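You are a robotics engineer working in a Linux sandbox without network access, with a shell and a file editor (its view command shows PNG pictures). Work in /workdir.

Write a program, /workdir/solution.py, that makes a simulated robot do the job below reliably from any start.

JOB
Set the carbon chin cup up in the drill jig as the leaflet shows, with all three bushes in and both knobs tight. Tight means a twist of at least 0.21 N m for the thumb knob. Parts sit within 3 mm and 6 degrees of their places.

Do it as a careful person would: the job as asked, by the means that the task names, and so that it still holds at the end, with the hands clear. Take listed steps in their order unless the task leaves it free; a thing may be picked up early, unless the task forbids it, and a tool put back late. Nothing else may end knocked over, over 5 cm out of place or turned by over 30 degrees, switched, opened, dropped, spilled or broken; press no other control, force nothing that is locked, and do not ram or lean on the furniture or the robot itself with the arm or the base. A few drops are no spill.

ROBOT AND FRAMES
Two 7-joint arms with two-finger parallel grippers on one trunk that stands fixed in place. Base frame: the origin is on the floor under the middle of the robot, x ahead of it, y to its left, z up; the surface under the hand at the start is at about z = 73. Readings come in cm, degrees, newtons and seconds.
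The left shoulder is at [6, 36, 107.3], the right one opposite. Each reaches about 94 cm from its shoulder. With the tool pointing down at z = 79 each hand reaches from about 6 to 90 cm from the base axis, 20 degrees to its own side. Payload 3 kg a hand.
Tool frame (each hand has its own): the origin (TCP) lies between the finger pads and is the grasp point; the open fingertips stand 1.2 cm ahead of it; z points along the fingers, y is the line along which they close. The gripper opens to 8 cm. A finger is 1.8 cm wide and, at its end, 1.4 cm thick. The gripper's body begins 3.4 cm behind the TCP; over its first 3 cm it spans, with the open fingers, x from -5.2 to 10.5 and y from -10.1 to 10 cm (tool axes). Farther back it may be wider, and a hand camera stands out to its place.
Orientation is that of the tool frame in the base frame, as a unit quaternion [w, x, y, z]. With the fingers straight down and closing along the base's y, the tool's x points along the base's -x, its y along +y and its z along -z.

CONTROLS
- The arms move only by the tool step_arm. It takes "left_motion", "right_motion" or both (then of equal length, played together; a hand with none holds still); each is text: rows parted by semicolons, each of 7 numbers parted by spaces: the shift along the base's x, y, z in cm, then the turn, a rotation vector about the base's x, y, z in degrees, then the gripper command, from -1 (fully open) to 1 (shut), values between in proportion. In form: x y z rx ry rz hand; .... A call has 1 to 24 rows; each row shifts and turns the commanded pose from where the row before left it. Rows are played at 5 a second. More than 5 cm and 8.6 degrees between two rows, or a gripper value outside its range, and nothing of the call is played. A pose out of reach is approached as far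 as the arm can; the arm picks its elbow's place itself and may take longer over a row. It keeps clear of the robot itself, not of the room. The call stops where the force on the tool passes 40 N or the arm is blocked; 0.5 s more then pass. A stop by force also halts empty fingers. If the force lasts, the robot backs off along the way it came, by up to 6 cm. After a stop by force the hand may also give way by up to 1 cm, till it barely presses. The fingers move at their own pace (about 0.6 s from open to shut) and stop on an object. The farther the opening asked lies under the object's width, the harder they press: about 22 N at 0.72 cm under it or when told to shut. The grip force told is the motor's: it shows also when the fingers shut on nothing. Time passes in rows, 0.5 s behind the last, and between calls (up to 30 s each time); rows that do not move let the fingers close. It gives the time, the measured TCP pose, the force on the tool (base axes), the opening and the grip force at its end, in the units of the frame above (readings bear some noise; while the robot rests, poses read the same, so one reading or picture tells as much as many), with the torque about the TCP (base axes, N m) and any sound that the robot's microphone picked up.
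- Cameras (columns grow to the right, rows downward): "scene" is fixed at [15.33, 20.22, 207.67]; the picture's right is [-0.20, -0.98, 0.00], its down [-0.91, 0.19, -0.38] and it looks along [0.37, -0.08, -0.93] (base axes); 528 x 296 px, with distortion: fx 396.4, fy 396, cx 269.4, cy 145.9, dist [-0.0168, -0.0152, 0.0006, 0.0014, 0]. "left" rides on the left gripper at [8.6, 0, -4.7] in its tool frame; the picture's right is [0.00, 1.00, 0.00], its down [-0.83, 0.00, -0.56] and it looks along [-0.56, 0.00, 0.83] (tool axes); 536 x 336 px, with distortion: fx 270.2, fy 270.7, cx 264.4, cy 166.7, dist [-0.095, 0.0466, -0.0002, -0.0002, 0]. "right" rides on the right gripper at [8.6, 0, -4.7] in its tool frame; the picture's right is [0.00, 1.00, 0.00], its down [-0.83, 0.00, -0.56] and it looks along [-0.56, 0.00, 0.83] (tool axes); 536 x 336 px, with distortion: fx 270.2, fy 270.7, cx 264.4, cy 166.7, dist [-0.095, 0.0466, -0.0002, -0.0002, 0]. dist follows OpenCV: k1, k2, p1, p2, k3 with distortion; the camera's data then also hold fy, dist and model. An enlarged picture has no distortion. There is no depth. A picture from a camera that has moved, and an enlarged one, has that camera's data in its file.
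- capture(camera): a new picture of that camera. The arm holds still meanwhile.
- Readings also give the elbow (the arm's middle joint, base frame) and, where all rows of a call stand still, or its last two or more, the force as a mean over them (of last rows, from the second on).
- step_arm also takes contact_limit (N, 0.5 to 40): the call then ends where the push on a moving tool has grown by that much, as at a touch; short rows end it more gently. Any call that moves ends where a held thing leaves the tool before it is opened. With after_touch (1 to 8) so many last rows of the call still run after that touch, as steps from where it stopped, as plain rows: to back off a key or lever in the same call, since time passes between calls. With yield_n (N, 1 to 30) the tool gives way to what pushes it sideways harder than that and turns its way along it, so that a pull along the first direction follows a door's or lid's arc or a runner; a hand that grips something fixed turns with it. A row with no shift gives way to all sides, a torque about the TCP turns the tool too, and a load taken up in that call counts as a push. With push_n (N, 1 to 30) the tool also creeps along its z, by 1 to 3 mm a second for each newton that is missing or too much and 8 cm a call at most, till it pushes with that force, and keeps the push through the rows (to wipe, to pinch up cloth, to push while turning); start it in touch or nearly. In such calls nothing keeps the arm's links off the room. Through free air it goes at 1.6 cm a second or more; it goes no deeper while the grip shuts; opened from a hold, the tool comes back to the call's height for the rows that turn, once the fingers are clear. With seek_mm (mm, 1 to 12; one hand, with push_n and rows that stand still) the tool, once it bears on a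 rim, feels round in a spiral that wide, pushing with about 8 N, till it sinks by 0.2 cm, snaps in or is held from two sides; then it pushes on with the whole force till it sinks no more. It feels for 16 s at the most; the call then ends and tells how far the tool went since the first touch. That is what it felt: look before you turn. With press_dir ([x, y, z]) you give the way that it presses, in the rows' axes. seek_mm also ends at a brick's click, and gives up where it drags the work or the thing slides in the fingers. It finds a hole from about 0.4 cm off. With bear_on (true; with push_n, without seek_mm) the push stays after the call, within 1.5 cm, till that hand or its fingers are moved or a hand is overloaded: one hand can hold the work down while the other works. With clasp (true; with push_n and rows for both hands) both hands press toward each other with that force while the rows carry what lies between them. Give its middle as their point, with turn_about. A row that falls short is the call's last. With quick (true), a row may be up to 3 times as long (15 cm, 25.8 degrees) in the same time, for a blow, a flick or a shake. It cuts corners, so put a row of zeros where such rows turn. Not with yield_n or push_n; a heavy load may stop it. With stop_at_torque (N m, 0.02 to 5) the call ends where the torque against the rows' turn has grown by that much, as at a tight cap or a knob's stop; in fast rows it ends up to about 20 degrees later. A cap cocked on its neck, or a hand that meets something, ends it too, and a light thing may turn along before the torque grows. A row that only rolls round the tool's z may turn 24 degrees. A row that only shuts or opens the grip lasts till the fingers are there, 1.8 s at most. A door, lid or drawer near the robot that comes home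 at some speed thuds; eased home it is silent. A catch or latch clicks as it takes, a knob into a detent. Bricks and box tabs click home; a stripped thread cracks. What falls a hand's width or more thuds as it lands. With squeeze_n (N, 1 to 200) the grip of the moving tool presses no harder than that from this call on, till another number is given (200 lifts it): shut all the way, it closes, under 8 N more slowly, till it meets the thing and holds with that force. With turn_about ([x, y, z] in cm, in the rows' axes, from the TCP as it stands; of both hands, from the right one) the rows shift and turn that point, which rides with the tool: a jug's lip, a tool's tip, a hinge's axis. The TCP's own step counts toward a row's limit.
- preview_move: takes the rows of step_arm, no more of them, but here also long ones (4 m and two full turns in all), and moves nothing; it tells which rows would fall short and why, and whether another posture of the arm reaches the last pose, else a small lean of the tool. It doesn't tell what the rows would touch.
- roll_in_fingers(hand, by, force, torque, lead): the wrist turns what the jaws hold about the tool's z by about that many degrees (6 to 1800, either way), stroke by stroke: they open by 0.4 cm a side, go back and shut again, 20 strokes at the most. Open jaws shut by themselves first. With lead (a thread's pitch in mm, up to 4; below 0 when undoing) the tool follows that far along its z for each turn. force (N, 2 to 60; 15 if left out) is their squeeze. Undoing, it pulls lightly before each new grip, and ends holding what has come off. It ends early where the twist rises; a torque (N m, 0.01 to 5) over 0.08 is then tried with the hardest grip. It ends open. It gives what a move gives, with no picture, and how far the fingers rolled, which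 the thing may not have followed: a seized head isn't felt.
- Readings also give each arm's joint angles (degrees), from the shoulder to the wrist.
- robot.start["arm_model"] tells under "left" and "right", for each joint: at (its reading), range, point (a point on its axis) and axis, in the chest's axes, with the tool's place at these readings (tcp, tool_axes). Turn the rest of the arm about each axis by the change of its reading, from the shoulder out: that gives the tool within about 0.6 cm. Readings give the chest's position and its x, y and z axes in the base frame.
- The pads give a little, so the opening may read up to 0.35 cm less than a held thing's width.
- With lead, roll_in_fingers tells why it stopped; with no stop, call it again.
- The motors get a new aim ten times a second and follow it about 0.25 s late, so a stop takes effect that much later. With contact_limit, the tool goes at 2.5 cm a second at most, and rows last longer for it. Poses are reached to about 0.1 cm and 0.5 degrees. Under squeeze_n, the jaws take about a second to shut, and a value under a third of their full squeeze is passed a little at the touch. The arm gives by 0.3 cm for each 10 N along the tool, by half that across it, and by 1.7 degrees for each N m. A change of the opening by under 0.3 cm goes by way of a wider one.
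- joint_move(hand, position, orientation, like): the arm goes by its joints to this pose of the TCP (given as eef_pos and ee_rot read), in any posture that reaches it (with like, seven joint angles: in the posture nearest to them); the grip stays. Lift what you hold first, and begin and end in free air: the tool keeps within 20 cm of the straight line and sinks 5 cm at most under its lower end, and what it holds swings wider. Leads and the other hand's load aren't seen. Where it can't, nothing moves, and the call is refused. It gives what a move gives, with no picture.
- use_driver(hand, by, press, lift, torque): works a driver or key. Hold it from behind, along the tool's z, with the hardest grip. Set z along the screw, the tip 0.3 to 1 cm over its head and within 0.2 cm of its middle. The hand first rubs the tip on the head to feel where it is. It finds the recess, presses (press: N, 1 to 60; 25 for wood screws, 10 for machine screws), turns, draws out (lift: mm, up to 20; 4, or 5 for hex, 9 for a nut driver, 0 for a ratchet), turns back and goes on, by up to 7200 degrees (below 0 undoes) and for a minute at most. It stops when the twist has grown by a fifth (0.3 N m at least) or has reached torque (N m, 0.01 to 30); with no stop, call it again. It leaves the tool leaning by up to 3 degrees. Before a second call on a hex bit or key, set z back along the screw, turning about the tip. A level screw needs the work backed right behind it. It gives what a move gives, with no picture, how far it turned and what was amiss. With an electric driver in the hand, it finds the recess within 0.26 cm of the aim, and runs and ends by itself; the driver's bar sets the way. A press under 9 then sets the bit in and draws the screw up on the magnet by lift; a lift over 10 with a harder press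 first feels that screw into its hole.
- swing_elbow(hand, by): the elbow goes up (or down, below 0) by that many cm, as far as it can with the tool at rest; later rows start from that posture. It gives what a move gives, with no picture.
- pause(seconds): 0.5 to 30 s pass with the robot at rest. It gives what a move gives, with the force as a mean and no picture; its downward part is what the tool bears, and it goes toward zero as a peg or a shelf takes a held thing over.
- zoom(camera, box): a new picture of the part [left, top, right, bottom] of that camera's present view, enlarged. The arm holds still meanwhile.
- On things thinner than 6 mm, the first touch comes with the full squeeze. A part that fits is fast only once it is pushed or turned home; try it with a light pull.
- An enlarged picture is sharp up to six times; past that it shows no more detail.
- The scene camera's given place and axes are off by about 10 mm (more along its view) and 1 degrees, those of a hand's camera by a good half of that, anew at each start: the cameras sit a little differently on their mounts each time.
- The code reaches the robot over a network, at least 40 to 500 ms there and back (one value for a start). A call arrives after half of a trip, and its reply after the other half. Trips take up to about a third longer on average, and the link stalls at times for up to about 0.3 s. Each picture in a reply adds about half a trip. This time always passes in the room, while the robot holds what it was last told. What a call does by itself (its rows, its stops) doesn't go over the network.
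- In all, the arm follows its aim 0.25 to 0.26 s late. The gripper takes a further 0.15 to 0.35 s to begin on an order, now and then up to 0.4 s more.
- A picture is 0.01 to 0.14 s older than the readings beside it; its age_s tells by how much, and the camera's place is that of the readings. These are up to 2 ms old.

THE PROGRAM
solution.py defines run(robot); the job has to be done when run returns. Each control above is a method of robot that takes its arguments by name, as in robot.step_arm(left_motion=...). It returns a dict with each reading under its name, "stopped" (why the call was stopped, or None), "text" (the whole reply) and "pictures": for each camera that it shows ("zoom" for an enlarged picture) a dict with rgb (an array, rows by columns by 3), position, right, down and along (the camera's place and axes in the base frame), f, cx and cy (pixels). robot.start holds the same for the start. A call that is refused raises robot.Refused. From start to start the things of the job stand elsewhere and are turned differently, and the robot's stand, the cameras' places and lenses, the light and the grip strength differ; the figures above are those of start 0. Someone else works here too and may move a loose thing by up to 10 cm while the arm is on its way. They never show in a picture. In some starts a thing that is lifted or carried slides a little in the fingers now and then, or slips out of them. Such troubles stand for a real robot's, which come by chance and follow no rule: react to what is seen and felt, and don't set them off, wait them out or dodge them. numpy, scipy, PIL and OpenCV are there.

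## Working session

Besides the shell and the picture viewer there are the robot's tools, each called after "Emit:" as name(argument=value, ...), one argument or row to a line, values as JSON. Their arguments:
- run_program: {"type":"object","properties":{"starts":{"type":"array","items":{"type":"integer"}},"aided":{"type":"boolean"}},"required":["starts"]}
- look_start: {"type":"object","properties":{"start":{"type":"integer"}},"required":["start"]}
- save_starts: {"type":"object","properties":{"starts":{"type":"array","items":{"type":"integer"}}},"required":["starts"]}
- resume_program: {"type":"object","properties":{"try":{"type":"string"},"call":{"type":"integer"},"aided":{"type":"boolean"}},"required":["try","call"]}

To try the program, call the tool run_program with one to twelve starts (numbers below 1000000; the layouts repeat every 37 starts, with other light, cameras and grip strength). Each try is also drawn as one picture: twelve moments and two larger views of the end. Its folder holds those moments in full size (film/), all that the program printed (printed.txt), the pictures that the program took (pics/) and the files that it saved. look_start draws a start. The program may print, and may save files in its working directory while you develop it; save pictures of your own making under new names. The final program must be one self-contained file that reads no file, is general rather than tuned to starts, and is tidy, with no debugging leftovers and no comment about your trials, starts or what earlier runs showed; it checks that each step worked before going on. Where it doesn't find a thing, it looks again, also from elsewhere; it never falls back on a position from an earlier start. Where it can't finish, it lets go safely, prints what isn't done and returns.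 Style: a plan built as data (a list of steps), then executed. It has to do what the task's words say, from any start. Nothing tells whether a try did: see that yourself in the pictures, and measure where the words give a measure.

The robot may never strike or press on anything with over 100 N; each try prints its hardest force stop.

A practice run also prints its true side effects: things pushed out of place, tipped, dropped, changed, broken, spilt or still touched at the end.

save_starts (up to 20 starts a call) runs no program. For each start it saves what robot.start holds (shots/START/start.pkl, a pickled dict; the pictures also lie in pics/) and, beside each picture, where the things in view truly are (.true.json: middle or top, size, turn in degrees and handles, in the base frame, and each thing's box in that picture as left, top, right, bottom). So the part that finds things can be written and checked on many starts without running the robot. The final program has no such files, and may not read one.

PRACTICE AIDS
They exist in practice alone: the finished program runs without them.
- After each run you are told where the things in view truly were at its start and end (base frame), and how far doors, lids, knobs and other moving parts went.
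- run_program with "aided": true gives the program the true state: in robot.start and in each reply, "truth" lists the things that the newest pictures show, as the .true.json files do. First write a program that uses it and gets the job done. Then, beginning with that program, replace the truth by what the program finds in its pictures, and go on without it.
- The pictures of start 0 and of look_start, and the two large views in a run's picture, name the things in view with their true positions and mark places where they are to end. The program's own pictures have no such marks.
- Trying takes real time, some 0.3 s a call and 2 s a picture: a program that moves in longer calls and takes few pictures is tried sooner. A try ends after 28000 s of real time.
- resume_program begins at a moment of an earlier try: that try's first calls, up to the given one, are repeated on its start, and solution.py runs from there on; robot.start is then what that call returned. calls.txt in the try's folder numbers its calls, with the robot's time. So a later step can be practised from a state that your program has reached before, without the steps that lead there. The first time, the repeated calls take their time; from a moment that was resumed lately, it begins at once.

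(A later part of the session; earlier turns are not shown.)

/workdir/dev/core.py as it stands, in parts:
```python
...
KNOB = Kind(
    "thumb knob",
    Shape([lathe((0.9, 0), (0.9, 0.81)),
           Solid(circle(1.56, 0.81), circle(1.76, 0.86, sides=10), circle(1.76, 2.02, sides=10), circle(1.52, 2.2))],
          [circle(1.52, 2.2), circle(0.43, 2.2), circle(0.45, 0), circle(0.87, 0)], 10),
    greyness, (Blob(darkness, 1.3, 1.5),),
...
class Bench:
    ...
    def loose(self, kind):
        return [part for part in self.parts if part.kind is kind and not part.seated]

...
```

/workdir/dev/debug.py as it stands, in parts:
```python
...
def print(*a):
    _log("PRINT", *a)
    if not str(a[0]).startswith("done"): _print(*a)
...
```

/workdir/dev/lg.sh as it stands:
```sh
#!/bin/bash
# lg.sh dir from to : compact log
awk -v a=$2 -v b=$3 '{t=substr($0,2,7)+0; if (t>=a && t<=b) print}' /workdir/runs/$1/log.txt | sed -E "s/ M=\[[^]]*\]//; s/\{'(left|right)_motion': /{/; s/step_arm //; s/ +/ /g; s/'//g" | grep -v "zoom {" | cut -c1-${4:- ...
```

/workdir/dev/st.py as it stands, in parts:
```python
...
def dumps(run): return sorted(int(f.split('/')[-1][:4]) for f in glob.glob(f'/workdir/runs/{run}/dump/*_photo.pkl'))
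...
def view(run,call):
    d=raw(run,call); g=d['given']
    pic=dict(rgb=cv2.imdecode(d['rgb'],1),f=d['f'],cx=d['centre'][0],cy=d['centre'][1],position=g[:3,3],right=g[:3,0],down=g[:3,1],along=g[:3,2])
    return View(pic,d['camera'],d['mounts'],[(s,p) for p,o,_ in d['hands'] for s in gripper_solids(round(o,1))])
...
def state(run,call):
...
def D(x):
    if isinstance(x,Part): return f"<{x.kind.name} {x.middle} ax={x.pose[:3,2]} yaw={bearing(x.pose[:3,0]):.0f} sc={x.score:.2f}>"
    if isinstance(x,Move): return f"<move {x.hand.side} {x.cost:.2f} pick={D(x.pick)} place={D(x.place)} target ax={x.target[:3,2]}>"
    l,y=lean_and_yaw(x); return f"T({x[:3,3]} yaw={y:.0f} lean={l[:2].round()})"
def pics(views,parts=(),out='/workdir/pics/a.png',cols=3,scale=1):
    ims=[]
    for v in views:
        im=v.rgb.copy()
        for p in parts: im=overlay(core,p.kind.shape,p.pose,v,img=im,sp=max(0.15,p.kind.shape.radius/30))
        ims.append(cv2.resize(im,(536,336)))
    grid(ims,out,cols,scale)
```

View /workdir/pics/a.png

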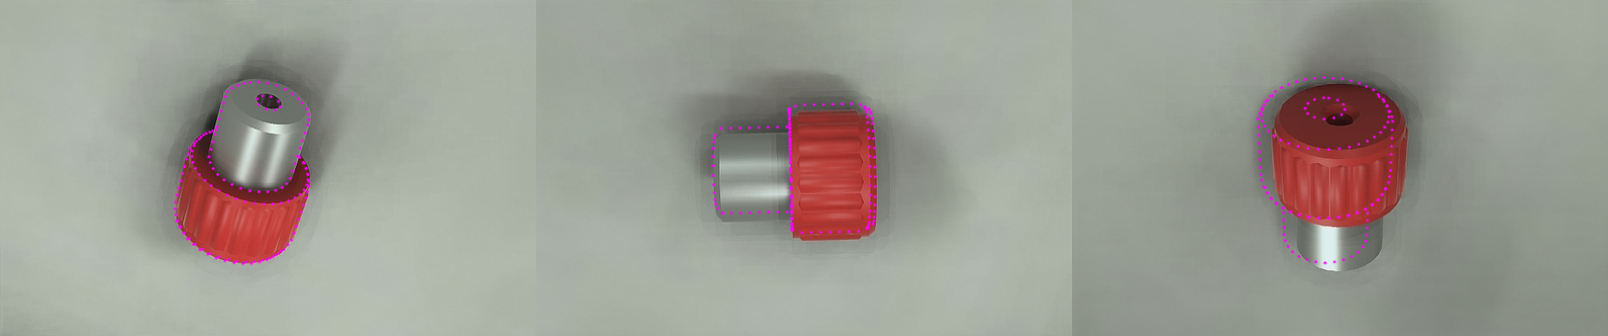

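```bash
cd /workdir; dev/lg.sh 016_start6 235 275 300 | tail -14; echo ======11; grep -n "PRINT" runs/016_start11/log.txt | cut -c1-120 | tail -12
```

```text
[ 247.7 # 158] < search [<dowel pin mid=[54.87 18.64 75.73] tilt=0 yaw=0 sc=0.36 err=[-0.03 -0.06 -0.07] ttilt=0 tyaw=-43.0>] cpu=3.4
[ 247.7 # 158] found <dowel pin mid=[69.37 8.44 76.52] tilt=2 yaw=45 sc=0.57 err=[0.07 0.04 0.02] ttilt=0 tyaw=70.0>
[ 247.7 # 158] found <green form mid=[81.67 16.49 76.13] tilt=0 yaw=73 sc=0.85 err=[-0.03 -0.01 0.03] ttilt=0 tyaw=73.0>
[ 247.7 # 158] found <red bush mid=[ 56.8 -34.77 75.26] tilt=0 yaw=0 sc=0.70 err=[-0. -0.07 0.06] ttilt=0 tyaw=109.0>
[ 247.7 # 158] found <red bush mid=[ 58.19 -13.33 75.3 ] tilt=0 yaw=0 sc=0.64 err=[-0.01 -0.03 0.1 ] ttilt=0 tyaw=-72.0>
[ 247.7 # 158] found <yellow bush mid=[ 64.47 -23.01 75.25] tilt=0 yaw=0 sc=0.54 err=[-0.03 -0.01 0.05] ttilt=0 tyaw=36.0>
[ 247.7 # 158] found <thumb knob mid=[60.45 -7.45 75.15] tilt=0 yaw=-11 sc=0.66 err=[-0.05 -0.05 0.05] ttilt=0 tyaw=76.0>
[ 247.7 # 158] found <thumb knob mid=[82.5 -2.93 75.07] tilt=0 yaw=6 sc=0.59 err=[-0. -0.03 -0.03] ttilt=0 tyaw=136.0>
[ 247.7 # 158] found <drill template mid=[ 84.2 -28.31 74.66] tilt=0 yaw=36 sc=0.73 err=[-0.1 -0.01 0.06] ttilt=0 tyaw=36.0>
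[ 247.7 # 158] found <chin cup mid=[71.59 31.45 75.54] tilt=0 yaw=23 sc=0.55 err=[-0.11 -0.05 0.04] ttilt=0 tyaw=24.0>
[ 247.7 # 158] found <dowel pin mid=[54.87 18.64 75.73] tilt=0 yaw=0 sc=0.36 err=[-0.03 -0.06 -0.07] ttilt=0 tyaw=-43.0>
[ 247.7 # 158] < loose_part <dowel pin mid=[54.87 18.64 75.73] tilt=0 yaw=0 sc=0.36 err=[-0.03 -0.06 -0.07] ttilt=0 tyaw=-43.0> cpu=86.2
[ 247.7 # 158] > inspect <dowel pin mid=[54.87 18.64 75.73] tilt=0 yaw=0 sc=0.36 err=[-0.03 -0.06 -0.07] ttilt=0 tyaw=-43.0> [right, left]
[ 247.7 # 158] > travel left T([ 54. 45.98 100. ] yaw=0 lean=[ 0. -0.])
======11
640:[  645.3 # 354] PRINT done: right red bush into the template
695:[  696.3 # 383] PRINT done: left knob on its stud
728:[  891.8 # 399] PRINT done: left knob run down
768:[  934.3 # 433]   PRINT the knob took a twist of 0.33 N m
769:[  934.3 # 433] PRINT done: left knob tight
791:[  952.0 # 443] PRINT right knob on its stud: the thumb knob has moved
819:[  981.2 # 458] PRINT right knob on its stud: the thumb knob left the fingers
845:[  990.7 # 468] PRINT right knob on its stud: step_arm was refused: row 1 steps farther than a row can; nothing move
861:[  992.5 # 474] PRINT right knob on its stud: step_arm was refused: row 1 steps farther than a row can; nothing move
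877:[  994.4 # 480] PRINT right knob on its stud: step_arm was refused: row 1 steps farther than a row can; nothing move
893:[  996.3 # 486] PRINT right knob on its stud: step_arm was refused: row 1 steps farther than a row can; nothing move
898:[  997.4 # 487] PRINT not done: right knob on its stud; right knob run down; right knob tight; whole jig checked
```

```bash
cd /workdir; grep -n "PRINT\|> survey\|< inspect\|! \|sits" runs/016_start6/log.txt | sed -E 's/ +/ /g' | cut -c1-200 | head -24; grep -n "NO REACH" runs/016_start6/log.txt | tail -3 | cut -c1-400; echo =====; dev/lg.sh 016_start11 934 992 280
```

```text
47:[ 56.8 # 37] PRINT done: jig found
50:[ 56.8 # 37] > survey False
111:[ 127.6 # 75] < inspect [<dowel pin mid=[77.67 -6.34 75.9 ] tilt=0 yaw=0 sc=0.79 err=[-0.03 -0.04 0.1 ] ttilt=0 tyaw=69.0>, [V, V]] cpu=1.1
112:[ 127.6 # 75] sits False <dowel pin mid=[77.67 -6.34 75.9 ] tilt=0 yaw=0 sc=0.79 err=[-0.03 -0.04 0.1 ] ttilt=0 tyaw=69.0> miss=16.97 0.1
150:[ 161.3 # 97] sits True <dowel pin mid=[69.37 8.44 76.52] tilt=2 yaw=45 sc=0.57 err=[0.07 0.04 0.02] ttilt=0 tyaw=70.0> miss=0.13 2.0
151:[ 161.3 # 97] PRINT done: left dowel pin into the base
154:[ 161.3 # 97] > survey False
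205:[ 193.0 # 129] > survey True
266:[ 287.4 # 165] < inspect [<dowel pin mid=[54.88 18.66 75.82] tilt=0 yaw=0 sc=0.72 err=[-0.02 -0.04 0.02] ttilt=0 tyaw=-43.0>, [V, V]] cpu=2.5
267:[ 287.4 # 165] sits False <dowel pin mid=[54.88 18.66 75.82] tilt=0 yaw=0 sc=0.72 err=[-0.02 -0.04 0.02] ttilt=0 tyaw=-43.0> miss=27.21 0.1
308:[ 335.0 # 189] sits True <dowel pin mid=[69.32 -4.38 76.48] tilt=1 yaw=60 sc=0.66 err=[ 0.02 0.02 -0.02] ttilt=0 tyaw=-163.0> miss=0.08 0.9
309:[ 335.0 # 189] PRINT done: right dowel pin into the base
324:[ 348.2 # 196] < inspect [<green form mid=[81.65 16.49 76.16] tilt=0 yaw=73 sc=0.77 err=[-0.05 -0.01 0.06] ttilt=0 tyaw=73.0>, [V, V]] cpu=1.9
325:[ 348.2 # 196] sits False <green form mid=[81.65 16.49 76.16] tilt=0 yaw=73 sc=0.77 err=[-0.05 -0.01 0.06] ttilt=0 tyaw=73.0> miss=19.20 17.1
326:[ 348.2 # 196] ! seat: there is no way to grip the green form
327:[ 348.2 # 196] PRINT form over the pins: there is no way to grip the green form
341:[ 357.1 # 202] < inspect [<green form mid=[81.68 16.48 76.14] tilt=0 yaw=73 sc=0.76 err=[-0.02 -0.02 0.04] ttilt=0 tyaw=73.0>, [V, V]] cpu=1.4
342:[ 357.1 # 202] sits False <green form mid=[81.68 16.48 76.14] tilt=0 yaw=73 sc=0.76 err=[-0.02 -0.02 0.04] ttilt=0 tyaw=73.0> miss=19.21 17.2
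343:[ 357.1 # 202] ! seat: there is no way to grip the green form
344:[ 357.1 # 202] PRINT form over the pins: there is no way to grip the green form
358:[ 364.9 # 208] < inspect [<green form mid=[81.68 16.49 76.15] tilt=0 yaw=73 sc=0.77 err=[-0.02 -0.01 0.05] ttilt=0 tyaw=73.0>, [V, V]] cpu=1.4
359:[ 364.9 # 208] sits False <green form mid=[81.68 16.49 76.15] tilt=0 yaw=73 sc=0.77 err=[-0.02 -0.01 0.05] ttilt=0 tyaw=73.0> miss=19.21 17.2
360:[ 364.9 # 208] ! seat: there is no way to grip the green form
361:[ 364.9 # 208] PRINT form over the pins: there is no way to grip the green form
=====
[ 934.3 # 433] . {1} T([64.26 16.83 90.8 ] yaw=-101 lean=[ 0. -0.]) w=7.99 g=0 F=[-0.7 0.1 0.4] q=[ -7 25 26 113 -15 46 -73] 
[ 934.3 # 433] PRINT the knob took a twist of 0.33 N m
[ 934.3 # 433] PRINT done: left knob tight
[ 934.3 # 433] > seat thumb knob P([64.33 -2.8 82.9 ] yaw=89.9 tilt=0)
[ 934.3 # 433] > loose_part thumb knob P([64.33 -2.8 82.9 ] yaw=89.9 tilt=0)
[ 934.3 # 433] < loose_part <thumb knob mid=[ 48.81 -29.54 74.37] tilt=45 yaw=176 sc=0.52 err=[ 0.21 -0.24 -0.03] ttilt=48 tyaw=-69.0> cpu=0.0
[ 934.3 # 433] > inspect <thumb knob mid=[ 48.81 -29.54 74.37] tilt=45 yaw=176 sc=0.52 err=[ 0.21 -0.24 -0.03] ttilt=48 tyaw=-69.0> [left, right]
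[ 934.3 # 434] > travel left T([ 47.42 -24.34 85.23] yaw=-75 lean=[-13. -4.])
[ 938.6 # 435] . {16} T([ 47.43 -24.34 85.32] yaw=-75 lean=[-13. -4.]) w=7.99 g=0 F=[0. 0.7 0. ] q=[ 35 45 22 93 -19 33 -10] 
[ 938.6 # 437] > travel left T([ 43.61 -28.14 85.23] yaw=-15 lean=[ -4. -13.])
[ 942.1 # 438] . {12} T([ 43.65 -28.21 85.23] yaw=-15 lean=[ -4. -13.]) w=7.99 g=0 F=[-0.2 0.8 -0.5] q=[ 60 46 1 86 -16 40 57] 
[ 942.1 # 439] < search [<thumb knob mid=[ 48.69 -29.3 74.43] tilt=49 yaw=175 sc=0.79 err=[0.09 0. 0.03] ttilt=48 tyaw=-69.0>] cpu=2.1
[ 942.1 # 439] pic 40 inspect
[ 942.1 # 439] < inspect [<thumb knob mid=[ 48.69 -29.3 74.43] tilt=49 yaw=175 sc=0.79 err=[0.09 0. 0.03] ttilt=48 tyaw=-69.0>, [V, V]] cpu=2.4
[ 942.1 # 439] sits False <thumb knob mid=[ 48.69 -29.3 74.43] tilt=49 yaw=175 sc=0.79 err=[0.09 0. 0.03] ttilt=48 tyaw=-69.0> miss=32.22 48.5
[ 942.1 # 440] > pick_up <thumb knob mid=[ 48.69 -29.3 74.43] tilt=49 yaw=175 sc=0.79 err=[0.09 0. 0.03] ttilt=48 tyaw=-69.0> [V, V] <move left cost=3.36 pick=T([ 48.09 -29.25 75.21] yaw=176 lean=[ -2. -28.]) place=T([64.33 -2.61 84.97] yaw=-90 lean=[-20. 0.])>
[ 942.1 # 440] > travel left T([ 48.09 -29.25 81.21] yaw=176 lean=[ -2. -28.])
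[ 950.3 # 441] . {24} T([ 48.3 -29.32 85.16] yaw=175 lean=[ -2. -29.]) w=7.99 g=0 F=[ 0. -0.2 0. ] q=[ 48 52 17 78 -54 46 -91] 
[ 952.0 # 442] . {5} T([ 48.09 -29.38 81.11] yaw=176 lean=[ -2. -29.]) w=7.99 g=0 F=[ 0.2 0.4 -0.4] q=[ 49 56 15 76 -55 44 -89] 
[ 952.0 # 443] ! pick_up: the thumb knob has moved
[ 952.0 # 443] ! seat: the thumb knob has moved
[ 952.0 # 443] PRINT right knob on its stud: the thumb knob has moved
[ 952.0 # 443] > recover
[ 952.0 # 443] > seat thumb knob P([64.33 -2.8 82.9 ] yaw=89.9 tilt=0)
[ 952.0 # 443] > loose_part thumb knob P([64.33 -2.8 82.9 ] yaw=89.9 tilt=0)
[ 952.0 # 443] < loose_part <thumb knob mid=[ 48.69 -29.3 74.43] tilt=49 yaw=175 sc=0.79 err=[0.09 0. 0.03] ttilt=48 tyaw=-69.0> cpu=0.0
[ 952.0 # 443] > inspect <thumb knob mid=[ 48.69 -29.3 74.43] tilt=49 yaw=175 sc=0.79 err=[0.09 0. 0.03] ttilt=48 tyaw=-69.0> [left, right]
[ 952.0 # 444] > travel left T([ 47.3 -24.1 85.28] yaw=-75 lean=[-13. -4.])
[ 958.4 # 445] . {23} T([ 47.42 -24.18 85.3 ] yaw=-75 lean=[-13. -4.]) w=7.99 g=0 F=[ 0. 0.6 -0.7] q=[ 37 44 20 94 -16 33 -12] 
[ 958.4 # 447] > travel left T([ 43.49 -27.91 85.28] yaw=-15 lean=[ -4. -13.])
[ 961.9 # 448] . {12} T([ 43.61 -27.96 85.29] yaw=-15 lean=[ -3. -14.]) w=7.99 g=0 F=[-0.6 -0.2 0.8] q=[ 62 45 -2 87 -14 39 56] 
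[ 961.9 # 449] < search [<thumb knob mid=[ 48.67 -29.29 74.48] tilt=49 yaw=174 sc=0.78 err=[0.07 0.01 0.08] ttilt=48 tyaw=-69.0>] cpu=1.4
[ 961.9 # 449] pic 41 inspect
[ 961.9 # 449] < inspect [<thumb knob mid=[ 48.67 -29.29 74.48] tilt=49 yaw=174 sc=0.78 err=[0.07 0.01 0.08] ttilt=48 tyaw=-69.0>, [V, V]] cpu=1.8
[ 961.9 # 449] sits False <thumb knob mid=[ 48.67 -29.29 74.48] tilt=49 yaw=174 sc=0.78 err=[0.07 0.01 0.08] ttilt=48 tyaw=-69.0> miss=32.21 48.6
[ 961.9 # 450] > pick_up <thumb knob mid=[ 48.67 -29.29 74.48] tilt=49 yaw=174 sc=0.78 err=[0.07 0.01 0.08] ttilt=48 tyaw=-69.0> [V, V] <move left cost=3.33 pick=T([ 48.07 -29.24 75.26] yaw=176 lean=[ -2. -29.]) place=T([64.33 -2.61 84.97] yaw=-90 lean=[-20. 0.])>
[ 961.9 # 450] > travel left T([ 48.07 -29.24 81.26] yaw=176 lean=[ -2. -29.])
[ 969.6 # 451] . {24} T([ 48.15 -29.33 85.31] yaw=175 lean=[ -2. -29.]) w=7.99 g=0 F=[-0.2 -0.8 0.5] q=[ 49 52 15 78 -52 45 -91] 
[ 971.2 # 452] . {5} T([ 48.1 -29.29 81.35] yaw=176 lean=[ -2. -29.]) w=7.99 g=0 F=[ 0.9 -0.2 -0.4] q=[ 50 56 14 77 -54 43 -89] 
[ 973.0 # 454] . {1} T([ 48.11 -29.29 81.36] yaw=176 lean=[ -2. -29.]) w=4.41 g=0 F=[ 0.1 -0.1 0.3] q=[ 50 56 14 77 -54 43 -89] 
[ 976.3 # 455] . {13, contact_limit: 5} T([ 48.14 -29.38 76.27] yaw=176 lean=[ -2. -29.]) w=4.41 g=0 F=[0.5 0.5 0.5] q=[ 51 62 12 73 -56 41 -87] 
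[ 978.0 # 456] . {5, contact_limit: 4} T([ 48.05 -29.3 75.21] yaw=176 lean=[ -2. -29.]) w=4.41 g=0 F=[ 0.2 -0.5 0.1] q=[ 52 63 12 72 -56 40 -86] 
[ 979.7 # 457] . {1} T([ 48.05 -29.31 75.23] yaw=176 lean=[ -2. -29.]) w=3.23 g=24 F=[-0.6 -1.1 -0.2] q=[ 52 63 12 72 -56 40 -86] 
[ 981.2 # 458] . {4} T([ 48.13 -29.28 78.2 ] yaw=176 lean=[ -2. -29.]) w=0.00 g=19 F=[0.2 0.2 0. ] q=[ 51 59 12 74 -55 41 -88] 
[ 981.2 # 458] ! pick_up: the thumb knob left the fingers
[ 981.2 # 458] ! seat: the thumb knob left the fingers
[ 981.2 # 458] PRINT right knob on its stud: the thumb knob left the fingers
[ 981.2 # 458] > recover
[ 981.2 # 458] > let_go left
[ 982.7 # 459] . {1} T([ 48.12 -29.29 78.2 ] yaw=176 lean=[ -2. -29.]) w=0.99 g=0 F=[ 0.1 -0.4 0.2] q=[ 51 59 12 74 -55 41 -88] 
[ 985.0 # 460] . {8} T([ 48.17 -29.24 84.76] yaw=176 lean=[ -2. -29.]) w=0.99 g=0 F=[ 0.4 0.4 -1.4] q=[ 49 52 15 78 -52 45 -91] 
[ 986.8 # 461] . {1} T([ 48.16 -29.28 84.78] yaw=176 lean=[ -2. -29.]) w=8.00 g=0 F=[-0.2 -0.2 0.3] q=[ 50 52 15 78 -52 45 -91] 
[ 986.8 # 461] > look_around [ 48.13 -29.28 78.2 ]
[ 986.8 # 461] > travel left T([ 54. 51. 100.] yaw=0 lean=[ 0. -0.])
[ 988.8 # 462] . {24} T([ 48.13 -28.82 93.74] yaw=176 lean=[ -0. -27.]) w=8.00 g=0 F=[ 0.9 5.3 -26.9] q=[ 48 44 18 79 -47 53 -98] 
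[ 988.8 # 462] ! travel: was refused: row 1 steps farther than a row can; nothing moved
[ 988.8 # 462] ! look_around: was refused: row 1 steps farther than a row can; nothing moved
[ 988.8 # 462] ! recover: was refused: row 1 steps farther than a row can; nothing moved
[ 988.8 # 462] > seat thumb knob P([64.33 -2.8 82.9 ] yaw=89.9 tilt=0)
[ 988.8 # 462] > loose_part thumb knob P([64.33 -2.8 82.9 ] yaw=89.9 tilt=0)
[ 988.8 # 462] > survey False
[ 988.8 # 463] . NO REACH left [T([64.33 0.4 97. ] yaw=-90 lean=[ 0. -0.])]
[ 988.8 # 464] . NO REACH left [T([64.35 13.4 97. ] yaw=-90 lean=[ 0. -0.])]
[ 988.8 # 465] . NO REACH left [T([64.37 26.4 97. ] yaw=-90 lean=[ 0. -0.])]
[ 988.8 # 466] . NO REACH left [T([64.38 39.4 97. ] yaw=-90 lean=[ 0. -0.])]
[ 988.8 # 467] . NO REACH left [T([64.4 52.4 97. ] yaw=-90 lean=[ 0. -0.])]
[ 988.8 # 467] > travel left T([ 54. 51. 100.] yaw=0 lean=[ 0. -0.])
[ 990.7 # 468] . {24} T([ 48.13 -28.82 93.74] yaw=176 lean=[ -0. -27.]) w=8.00 g=0 F=[ 0.7 4.9 -25.3] q=[ 48 44 18 79 -47 53 -98] 
[ 990.7 # 468] ! travel: was refused: row 1 steps farther than a row can; nothing moved
[ 990.7 # 468] ! survey: was refused: row 1 steps farther than a row can; nothing moved
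[ 990.7 # 468] ! loose_part: was refused: row 1 steps farther than a row can; nothing moved
[ 990.7 # 468] ! seat: was refused: row 1 steps farther than a row can; nothing moved
[ 990.7 # 468] PRINT right knob on its stud: was refused: row 1 steps farther than a row can; nothing moved
[ 990.7 # 468] > recover
[ 990.7 # 468] > seat thumb knob P([64.33 -2.8 82.9 ] yaw=89.9 tilt=0)
[ 990.7 # 468] > loose_part thumb knob P([64.33 -2.8 82.9 ] yaw=89.9 tilt=0)
[ 990.7 # 468] > survey False
[ 990.7 # 469] . NO REACH left [T([64.33 0.4 97. ] yaw=-90 lean=[ 0. -0.])]
[ 990.7 # 470] . NO REACH left [T([64.35 13.4 97. ] yaw=-90 lean=[ 0. -0.])]
[ 990.7 # 471] . NO REACH left [T([64.37 26.4 97. ] yaw=-90 lean=[ 0. -0.])]
[ 990.7 # 472] . NO REACH left [T([64.38 39.4 97. ] yaw=-90 lean=[ 0. -0.])]
[ 990.7 # 473] . NO REACH left [T([64.4 52.4 97. ] yaw=-90 lean=[ 0. -0.])]
[ 990.7 # 473] > travel left T([ 54. 51. 100.] yaw=0 lean=[ 0. -0.])
```

```bash
cd /workdir; for s in 2 6 11 15 17 18; do echo == $s; grep -A1 "{'[a-z]*_motion': 1} .* g=[1-9]" runs/016_start$s/log.txt | grep -B1 "_motion': 4}" | grep -o "^\[[^]]*\]\|w=[0-9.]* g=[0-9]*" | tr '\n' ' ' | sed 's/\[ */\n[/g' | awk 'NF>0{printf "%s %s %s | ", $1,$(NF-1),$NF} END{print ""}'; done; cat > /tmp/a.py <<'EOF'
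from st import *
run='016_start11'; print(dumps(run)[-6:]); V=[view(run,c) for c in dumps(run)[-3:]]; rig=state(run,dumps(run)[-1]); b=rig.bench
part=b.loose(KNOB)[0]; print(D(part))
run='016_start18'
pics(V,[part])
EOF
dev/py /tmp/a.py
```

```text
== 2
[155.1 w=1.09 g=35 | [156.6 w=1.09 g=35 | [211.8 w=1.11 g=35 | [213.4 w=1.11 g=35 | [267.6 w=5.39 g=35 | [269.1 w=5.39 g=35 | [324.4 w=4.94 g=35 | [325.9 w=4.94 g=35 | [379.9 w=3.82 g=35 | [381.4 w=3.82 g=35 | [459.8 w=1.86 g=35 | [461.3 w=1.86 g=35 | [524.5 w=1.84 g=36 | [526.1 w=1.84 g=35 | [581.0 w=1.80 g=35 | [582.6 w=1.80 g=35 | 
== 6
[140.1 w=1.11 g=35 | [141.4 w=1.11 g=34 | [305.0 w=1.11 g=35 | [306.4 w=1.11 g=35 | 
== 11
[149.4 w=1.11 g=24 | [150.8 w=1.11 g=24 | [204.6 w=1.10 g=24 | [206.0 w=0.00 g=20 | [253.2 w=1.10 g=24 | [254.7 w=1.10 g=24 | [302.6 w=5.40 g=24 | [304.9 w=0.01 g=19 | [351.9 w=5.38 g=24 | [353.3 w=5.38 g=24 | [406.2 w=4.96 g=24 | [407.6 w=4.96 g=24 | [456.6 w=3.77 g=24 | [458.1 w=3.77 g=24 | [515.8 w=1.91 g=24 | [517.2 w=1.91 g=24 | [569.5 w=1.85 g=24 | [571.0 w=1.85 g=24 | [621.5 w=1.87 g=24 | [623.0 w=1.87 g=24 | [673.4 w=3.25 g=24 | [674.9 w=3.25 g=24 | [979.7 w=3.23 g=24 | [981.2 w=0.00 g=19 | 
== 15
[138.0 w=1.11 g=44 | [139.4 w=1.11 g=44 | [186.9 w=1.13 g=44 | [188.3 w=1.13 g=43 | [246.1 w=5.40 g=44 | [247.5 w=5.40 g=44 | [296.0 w=4.93 g=44 | [297.4 w=4.92 g=44 | [347.7 w=3.78 g=44 | [349.1 w=3.78 g=44 | [407.1 w=1.85 g=44 | [408.5 w=1.85 g=44 | [481.7 w=1.80 g=44 | [483.1 w=1.80 g=45 | [555.9 w=1.82 g=44 | [557.3 w=0.00 g=34 | 
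== 17
[136.3 w=1.13 g=20 | [137.7 w=1.13 g=20 | [297.1 w=1.15 g=20 | [298.5 w=1.15 g=20 | [349.5 w=5.39 g=20 | [351.1 w=5.39 g=20 | [400.4 w=4.97 g=19 | [401.8 w=4.97 g=20 | [449.4 w=3.78 g=20 | [450.7 w=3.78 g=20 | [491.8 w=3.79 g=20 | [493.2 w=3.79 g=19 | [546.9 w=1.85 g=20 | [548.3 w=1.85 g=20 | 
== 18
[154.1 w=1.13 g=25 | [155.8 w=1.13 g=25 | [224.8 w=1.12 g=25 | [226.5 w=1.12 g=25 | [285.6 w=5.44 g=25 | [287.4 w=5.44 g=25 | [349.3 w=4.95 g=25 | [351.1 w=4.95 g=25 | [416.0 w=3.81 g=25 | [417.8 w=3.81 g=25 | [484.9 w=3.78 g=26 | [486.6 w=3.78 g=25 | [563.2 w=1.86 g=24 | [565.0 w=1.86 g=25 | [627.5 w=1.86 g=25 | [629.3 w=1.86 g=25 | [689.9 w=1.83 g=25 | [691.7 w=1.83 g=25 | [754.0 w=3.21 g=25 | [755.8 w=3.21 g=25 | [1070.3 w=3.23 g=25 | [1072.0 w=2.56 g=25 | [1127.8 w=3.24 g=25 | [1129.5 w=3.24 g=25 | 
[436, 439, 443, 446, 449, 453]
<thumb knob [ 48.67 -29.29  74.48] ax=[-0.75  0.06  0.66] yaw=174 sc=0.78>
```

View /workdir/pics/a.png

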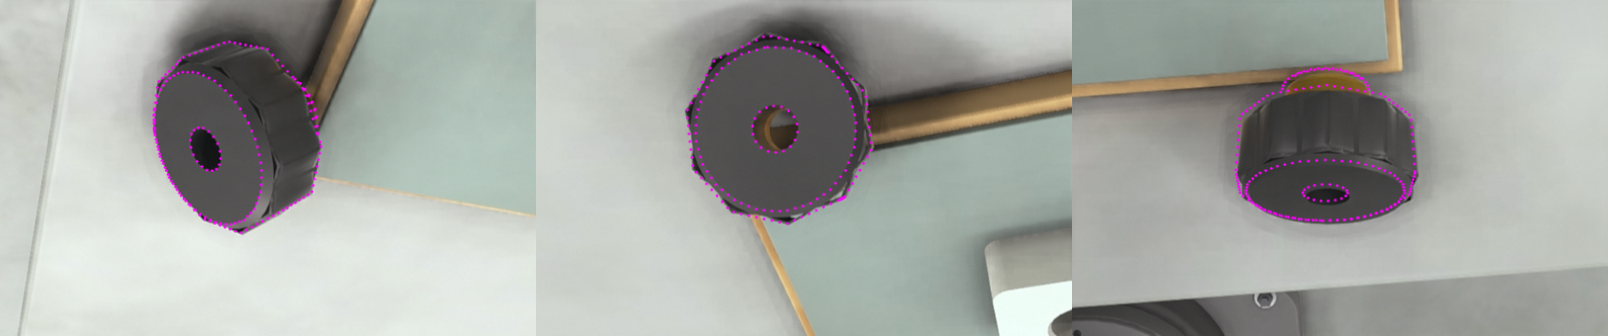

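```bash
cd /workdir; dev/lg.sh 016_start15 436 600 250 | grep -v "> travel\|pic \|loose_part\|< search\|! \|> inspect\|sits"
```

```text
[ 440.9 # 246] . {17} T([ 54.16 45.93 100.33] yaw=-0 lean=[ 0. -0.]) w=7.99 g=0 F=[ 0.3 0.5 -0.5] q=[ 2 -5 -14 135 -2 50 -10] 
[ 445.2 # 248] . {17} T([ 56.04 -43.79 85.66] yaw=90 lean=[2. 0.]) w=7.99 g=0 F=[0.1 0.6 0. ] q=[ -1 15 -7 136 8 30 -105] 
[ 448.6 # 251] . {13} T([ 55.72 -41.15 85.95] yaw=15 lean=[-3. 10.]) w=7.99 g=0 F=[-0.6 -0.4 0.3] q=[ 16 17 -21 130 4 43 -22] 
[ 448.6 # 252] < inspect [<yellow bush mid=[ 56.1 -41.09 74.27] tilt=180 yaw=-180 sc=0.76 err=[-0.1 0.11 -0.03] ttilt=180 tyaw=-107.0>, [V, V]] cpu=1.8
[ 448.6 # 253] > pick_up <yellow bush mid=[ 56.1 -41.09 74.27] tilt=180 yaw=-180 sc=0.76 err=[-0.1 0.11 -0.03] ttilt=180 tyaw=-107.0> [V, V] <move right cost=8.90 pick=T([ 56.57 -41.09 74.61] yaw=0 lean=[ 0. 50.]) place=T([54.11 4.92 75.79] yaw=45 le
[ 455.4 # 254] . {13} T([ 56.51 -40.92 80.63] yaw=-0 lean=[ 0. 50.]) w=7.99 g=0 F=[ 0. -1. 0.4] q=[ 11 48 -18 91 8 93 -11] 
[ 455.4 # 255] PRINT yellow bush into the template: the yellow bush has moved
[ 455.4 # 255] > recover
[ 455.4 # 255] > seat yellow bush P([64.25 2.06 80.98] yaw=90.0 tilt=0)
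[ 463.5 # 257] . {24} T([ 55.97 -43.93 85.71] yaw=90 lean=[ 2. -0.]) w=7.99 g=0 F=[1.3 0.4 0.3] q=[ -3 14 -6 136 7 30 -105] 
[ 467.0 # 260] . {13} T([ 55.67 -41.27 86.02] yaw=15 lean=[-3. 10.]) w=7.99 g=0 F=[-0.3 0. -0.1] q=[ 12 17 -18 130 2 43 -22] 
[ 467.0 # 261] < inspect [<yellow bush mid=[ 56.09 -41.09 74.29] tilt=180 yaw=-180 sc=0.77 err=[-0.11 0.11 -0.01] ttilt=180 tyaw=-107.0>, [V, V]] cpu=2.1
[ 467.0 # 262] > pick_up <yellow bush mid=[ 56.09 -41.09 74.29] tilt=180 yaw=-180 sc=0.77 err=[-0.11 0.11 -0.01] ttilt=180 tyaw=-107.0> [V, V] <move right cost=8.73 pick=T([ 56.57 -41.1 74.63] yaw=0 lean=[ 0. 50.]) place=T([54.11 4.92 75.79] yaw=45 l
[ 473.9 # 263] . {13} T([ 56.55 -41.31 80.54] yaw=0 lean=[ 0. 50.]) w=7.99 g=0 F=[ 0. 0.4 -0.1] q=[ 10 48 -17 90 7 93 -11] 
[ 475.7 # 265] . {1} T([ 56.55 -41.31 80.54] yaw=0 lean=[ 0. 50.]) w=3.17 g=0 F=[0.3 0.2 0.2] q=[ 10 48 -17 90 7 93 -11] 
[ 478.9 # 266] . {13, contact_limit: 5} T([ 56.52 -41.15 75.61] yaw=0 lean=[ 0. 50.]) w=3.17 g=0 F=[-0.3 0. -0.6] q=[ 9 54 -16 88 8 90 -11] 
[ 480.5 # 267] . {5, contact_limit: 4} T([ 56.54 -41.05 74.69] yaw=0 lean=[ 0. 50.]) w=3.17 g=0 F=[-0.1 -1. -0.3] q=[ 9 55 -16 87 8 89 -11] 
[ 481.7 # 268] . {1} T([ 56.55 -41.04 74.71] yaw=0 lean=[ 0. 50.]) w=1.80 g=44 F=[0. 0.1 0.4] q=[ 9 55 -16 88 8 89 -10] 
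[ 483.1 # 269] . {4} T([ 56.58 -41.1 77.61] yaw=0 lean=[ 0. 50.]) w=1.80 g=45 F=[ 0.4 -0.2 0. ] q=[ 9 51 -16 89 7 91 -10] 
[ 483.1 # 269] > put_down <move right cost=8.73 pick=T([ 56.57 -41.1 74.63] yaw=0 lean=[ 0. 50.]) place=T([54.11 4.92 75.79] yaw=45 lean=[ 18. -18.])> 0
[ 488.0 # 270] . {21} T([54.01 4.9 78.86] yaw=45 lean=[ 18. -18.]) w=1.80 g=44 F=[ 0.3 -0.6 -0.4] q=[ 39 38 5 122 23 -5 -26] 
[ 488.0 # 270] > station_watcher right yellow bush P([53.35 4.24 78.63] yaw=-135.2 tilt=105)
[ 493.7 # 272] . {24} T([69.74 20.84 95.36] yaw=-135 lean=[-23. 23.]) w=7.99 g=0 F=[0.4 0.3 0.2] q=[ 2 38 6 80 21 83 -134] 
[ 494.9 # 273] . {3} T([69.85 21.01 92.96] yaw=-135 lean=[-23. 22.]) w=7.99 g=0 F=[-0.6 0.6 -0.7] q=[ 2 40 6 81 21 81 -135] 
[ 494.9 # 273] < station_watcher [right, left] cpu=0.2
[ 494.9 # 273] > measure_load right [right, left]
[ 494.9 # 275] < measure_load <yellow bush mid=[54.28 5.17 78.27] tilt=105 yaw=-135 sc=0.67 err=[-0.02 -0.03 0.07] ttilt=105 tyaw=-50.0> cpu=0.6
[ 494.9 # 275] > lower_load <move right cost=8.73 pick=T([ 56.57 -41.1 74.63] yaw=0 lean=[ 0. 50.]) place=T([54.11 4.92 75.79] yaw=45 lean=[ 18. -18.])> 0
[ 497.7 # 276] . {7, contact_limit: 5} T([54.01 4.89 76.35] yaw=45 lean=[ 18. -17.]) w=1.80 g=44 F=[ 1.2 0.8 -0.4] q=[ 37 42 7 120 22 -7 -26] 
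[ 499.3 # 277] . {5, contact_limit: 5} T([53.97 4.81 75.85] yaw=45 lean=[ 18. -18.]) w=1.80 g=44 F=[ 0.6 -0.5 1.6] q=[ 37 42 7 120 22 -8 -27] 
[ 499.3 # 277] > measure_load right [right, left]
[ 499.3 # 279] < measure_load <yellow bush mid=[54.24 5.12 75.26] tilt=105 yaw=-135 sc=0.68 err=[-0.06 0.02 0.06] ttilt=105 tyaw=-49.0> cpu=0.6
[ 499.3 # 279] > let_go right
[ 501.4 # 280] . {1} T([53.95 4.8 75.7 ] yaw=45 lean=[ 18. -18.]) w=2.79 g=0 F=[ 0.3 0.1 -1.2] q=[ 36 42 7 120 22 -8 -27] 
[ 503.5 # 281] . {8} T([54. 4.74 82.24] yaw=45 lean=[ 18. -17.]) w=2.79 g=0 F=[1.1 0. 0.4] q=[ 40 32 4 124 22 -2 -25] 
[ 505.1 # 282] . {1} T([53.98 4.75 82.33] yaw=45 lean=[ 18. -18.]) w=7.98 g=0 F=[0.1 0.1 0.7] q=[ 40 32 4 124 22 -2 -25] 
[ 505.1 # 284] < put_down <yellow bush mid=[54.28 5.35 75.29] tilt=99 yaw=-138 sc=0.35 err=[0.38 0.25 0.39] ttilt=90 tyaw=-43.0> cpu=2.2
[ 518.3 # 285] . {24} T([ 54.63 44.82 100.07] yaw=-7 lean=[-1. 1.]) w=7.99 g=0 F=[ 0.5 -0.6 -0.2] q=[ 5 -4 -15 134 0 51 -17] 
[ 519.5 # 286] . {3} T([53.8 46.03 99.92] yaw=-0 lean=[-0. 0.]) w=7.99 g=0 F=[ 0.3 -0.3 0.3] q=[ 4 -5 -16 136 -2 49 -11] 
[ 522.9 # 288] . {12} T([53.56 2.73 86.61] yaw=75 lean=[ 2. -0.]) w=7.98 g=0 F=[-0.7 0.3 0.3] q=[ 45 27 -6 114 6 38 -40] 
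[ 525.8 # 291] . {10} T([56.27 3.44 86.67] yaw=135 lean=[1. 1.]) w=7.98 g=0 F=[-1.4 0.8 -0.1] q=[ 34 31 4 107 -1 43 -97] 
[ 525.8 # 292] < inspect [<yellow bush mid=[53.82 5.13 74.98] tilt=90 yaw=-132 sc=0.78 err=[-0.08 0.03 0.08] ttilt=90 tyaw=-43.0>, [V, V]] cpu=2.3
[ 539.6 # 293] . {24} T([ 54.16 -39.5 99.87] yaw=7 lean=[0. 0.]) w=7.98 g=0 F=[-0.5 -0.1 -0.1] q=[ 11 -6 -15 136 -2 49 -10] 
[ 540.8 # 294] . {3} T([ 54. -41.97 99.87] yaw=0 lean=[-0. 0.]) w=7.98 g=0 F=[-1. 0.3 -0.6] q=[ 9 -6 -16 136 -2 49 -5] 
[ 540.8 # 295] > pick_up <yellow bush mid=[53.82 5.13 74.98] tilt=90 yaw=-132 sc=0.78 err=[-0.08 0.03 0.08] ttilt=90 tyaw=-43.0> [V, V] <move left cost=15.71 pick=T([54.07 5.42 75.74] yaw=-132 lean=[ 15. -13.]) place=T([53.87 -0.94 75.75] yaw=-0 lean
[ 546.4 # 296] . {24} T([54.07 5.41 90.77] yaw=-132 lean=[ 15. -13.]) w=7.99 g=0 F=[1. 0.3 0.1] q=[ 29 17 8 123 -33 43 -71] 
[ 548.1 # 297] . {6} T([54.05 5.38 81.58] yaw=-132 lean=[ 15. -13.]) w=7.99 g=0 F=[-0.1 0.7 0. ] q=[ 33 28 2 122 -39 34 -64] 
[ 550.0 # 299] . {1} T([54.04 5.39 81.59] yaw=-132 lean=[ 15. -13.]) w=3.18 g=0 F=[ 0.8 -0.1 -0.5] q=[ 33 28 2 122 -39 34 -64] 
[ 553.2 # 300] . {13, contact_limit: 5} T([54.09 5.37 76.75] yaw=-132 lean=[ 15. -13.]) w=3.18 g=0 F=[ 0.6 -0.4 0.6] q=[ 34 35 0 119 -43 30 -60] 
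[ 554.8 # 301] . {5, contact_limit: 4} T([54.01 5.44 75.77] yaw=-132 lean=[ 15. -13.]) w=3.18 g=0 F=[-0.3 0.2 -0.2] q=[ 34 36 0 119 -43 29 -59] 
[ 555.9 # 302] . {1} T([54.01 5.44 75.76] yaw=-132 lean=[ 15. -13.]) w=1.82 g=44 F=[ 0.6 -0.4 0.6] q=[ 34 36 0 119 -43 29 -59] 
[ 557.3 # 303] . {4} T([54.15 5.4 78.8 ] yaw=-132 lean=[ 15. -13.]) w=0.00 g=34 F=[0.3 1.2 0.3] q=[ 33 32 2 120 -42 32 -61] 
[ 557.3 # 303] PRINT yellow bush into the template: the yellow bush left the fingers
[ 557.3 # 303] > recover
[ 557.3 # 303] > let_go left
[ 558.5 # 304] . {1} T([54.07 5.39 78.81] yaw=-132 lean=[ 15. -13.]) w=1.00 g=0 F=[ 0.1 -0.5 -0.8] q=[ 33 32 2 120 -42 32 -61] 
[ 560.7 # 305] . {8} T([54.02 5.33 85.19] yaw=-132 lean=[ 15. -13.]) w=1.00 g=0 F=[ 0.1 -0.4 -0.2] q=[ 31 23 4 123 -37 38 -66] 
[ 562.3 # 306] . {1} T([54.01 5.37 85.2 ] yaw=-132 lean=[ 15. -13.]) w=7.98 g=0 F=[-0.1 0.8 -0.1] q=[ 31 23 4 123 -37 38 -66] 
[ 562.3 # 306] > look_around [54.15 5.4 78.8 ]
[ 567.3 # 308] . {20} T([48.78 14.71 97.75] yaw=-60 lean=[-2. -1.]) w=7.98 g=0 F=[-0.5 -0.1 -0.4] q=[ 23 -5 3 140 2 44 -35] 
[ 570.2 # 311] . {10} T([59.39 14.64 97.67] yaw=-120 lean=[-1. 1.]) w=7.98 g=0 F=[-0.3 -0.9 -0.5] q=[ 19 11 3 119 2 51 -100] 
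[ 574.7 # 314] . {18} T([43.39 5.35 97.82] yaw=-0 lean=[-0. -2.]) w=7.98 g=0 F=[-0.1 0. 0.2] q=[ 30 -4 10 139 -1 44 40] 
[ 574.7 # 315] found <red bush mid=[ 82.54 -22.32 74.17] tilt=0 yaw=-0 sc=0.60 err=[-0.06 0.08 -0.03] ttilt=0 tyaw=135.0>
[ 574.7 # 315] found <thumb knob mid=[50.98 12.45 75.15] tilt=0 yaw=5 sc=0.71 err=[-0.02 0.05 0.05] ttilt=0 tyaw=-157.0>
[ 574.7 # 315] found <thumb knob mid=[48.08 -9.74 74.12] tilt=0 yaw=-9 sc=0.68 err=[-0.02 0.06 0.02] ttilt=0 tyaw=-135.0>
[ 574.7 # 315] found <yellow bush mid=[55.7 3.44 74.84] tilt=90 yaw=-132 sc=0.43 err=[ 0. 0.04 -0.06] ttilt=90 tyaw=138.0>
[ 574.7 # 315] > seat yellow bush P([64.25 2.06 80.98] yaw=90.0 tilt=0)
[ 585.1 # 317] . {16} T([54.17 5.86 86.05] yaw=-60 lean=[-1. -1.]) w=7.98 g=0 F=[0. 0.2 0.4] q=[ 28 21 3 124 -1 33 -28] 
[ 588.4 # 320] . {12} T([57.67 5.4 86.28] yaw=-135 lean=[-1. 1.]) w=7.98 g=0 F=[-0.1 0.6 -0.4] q=[ 14 27 17 116 -10 39 -98] 
[ 588.4 # 321] < inspect [<yellow bush mid=[55.69 3.46 75. ] tilt=90 yaw=-132 sc=0.73 err=[-0.01 0.06 0.1 ] ttilt=90 tyaw=138.0>, [V, V]] cpu=2.0
[ 588.4 # 321] PRINT yellow bush into the template: there is no way to grip the yellow bush
[ 588.4 # 321] > recover
[ 588.4 # 321] > seat yellow bush P([64.25 2.06 80.98] yaw=90.0 tilt=0)
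```

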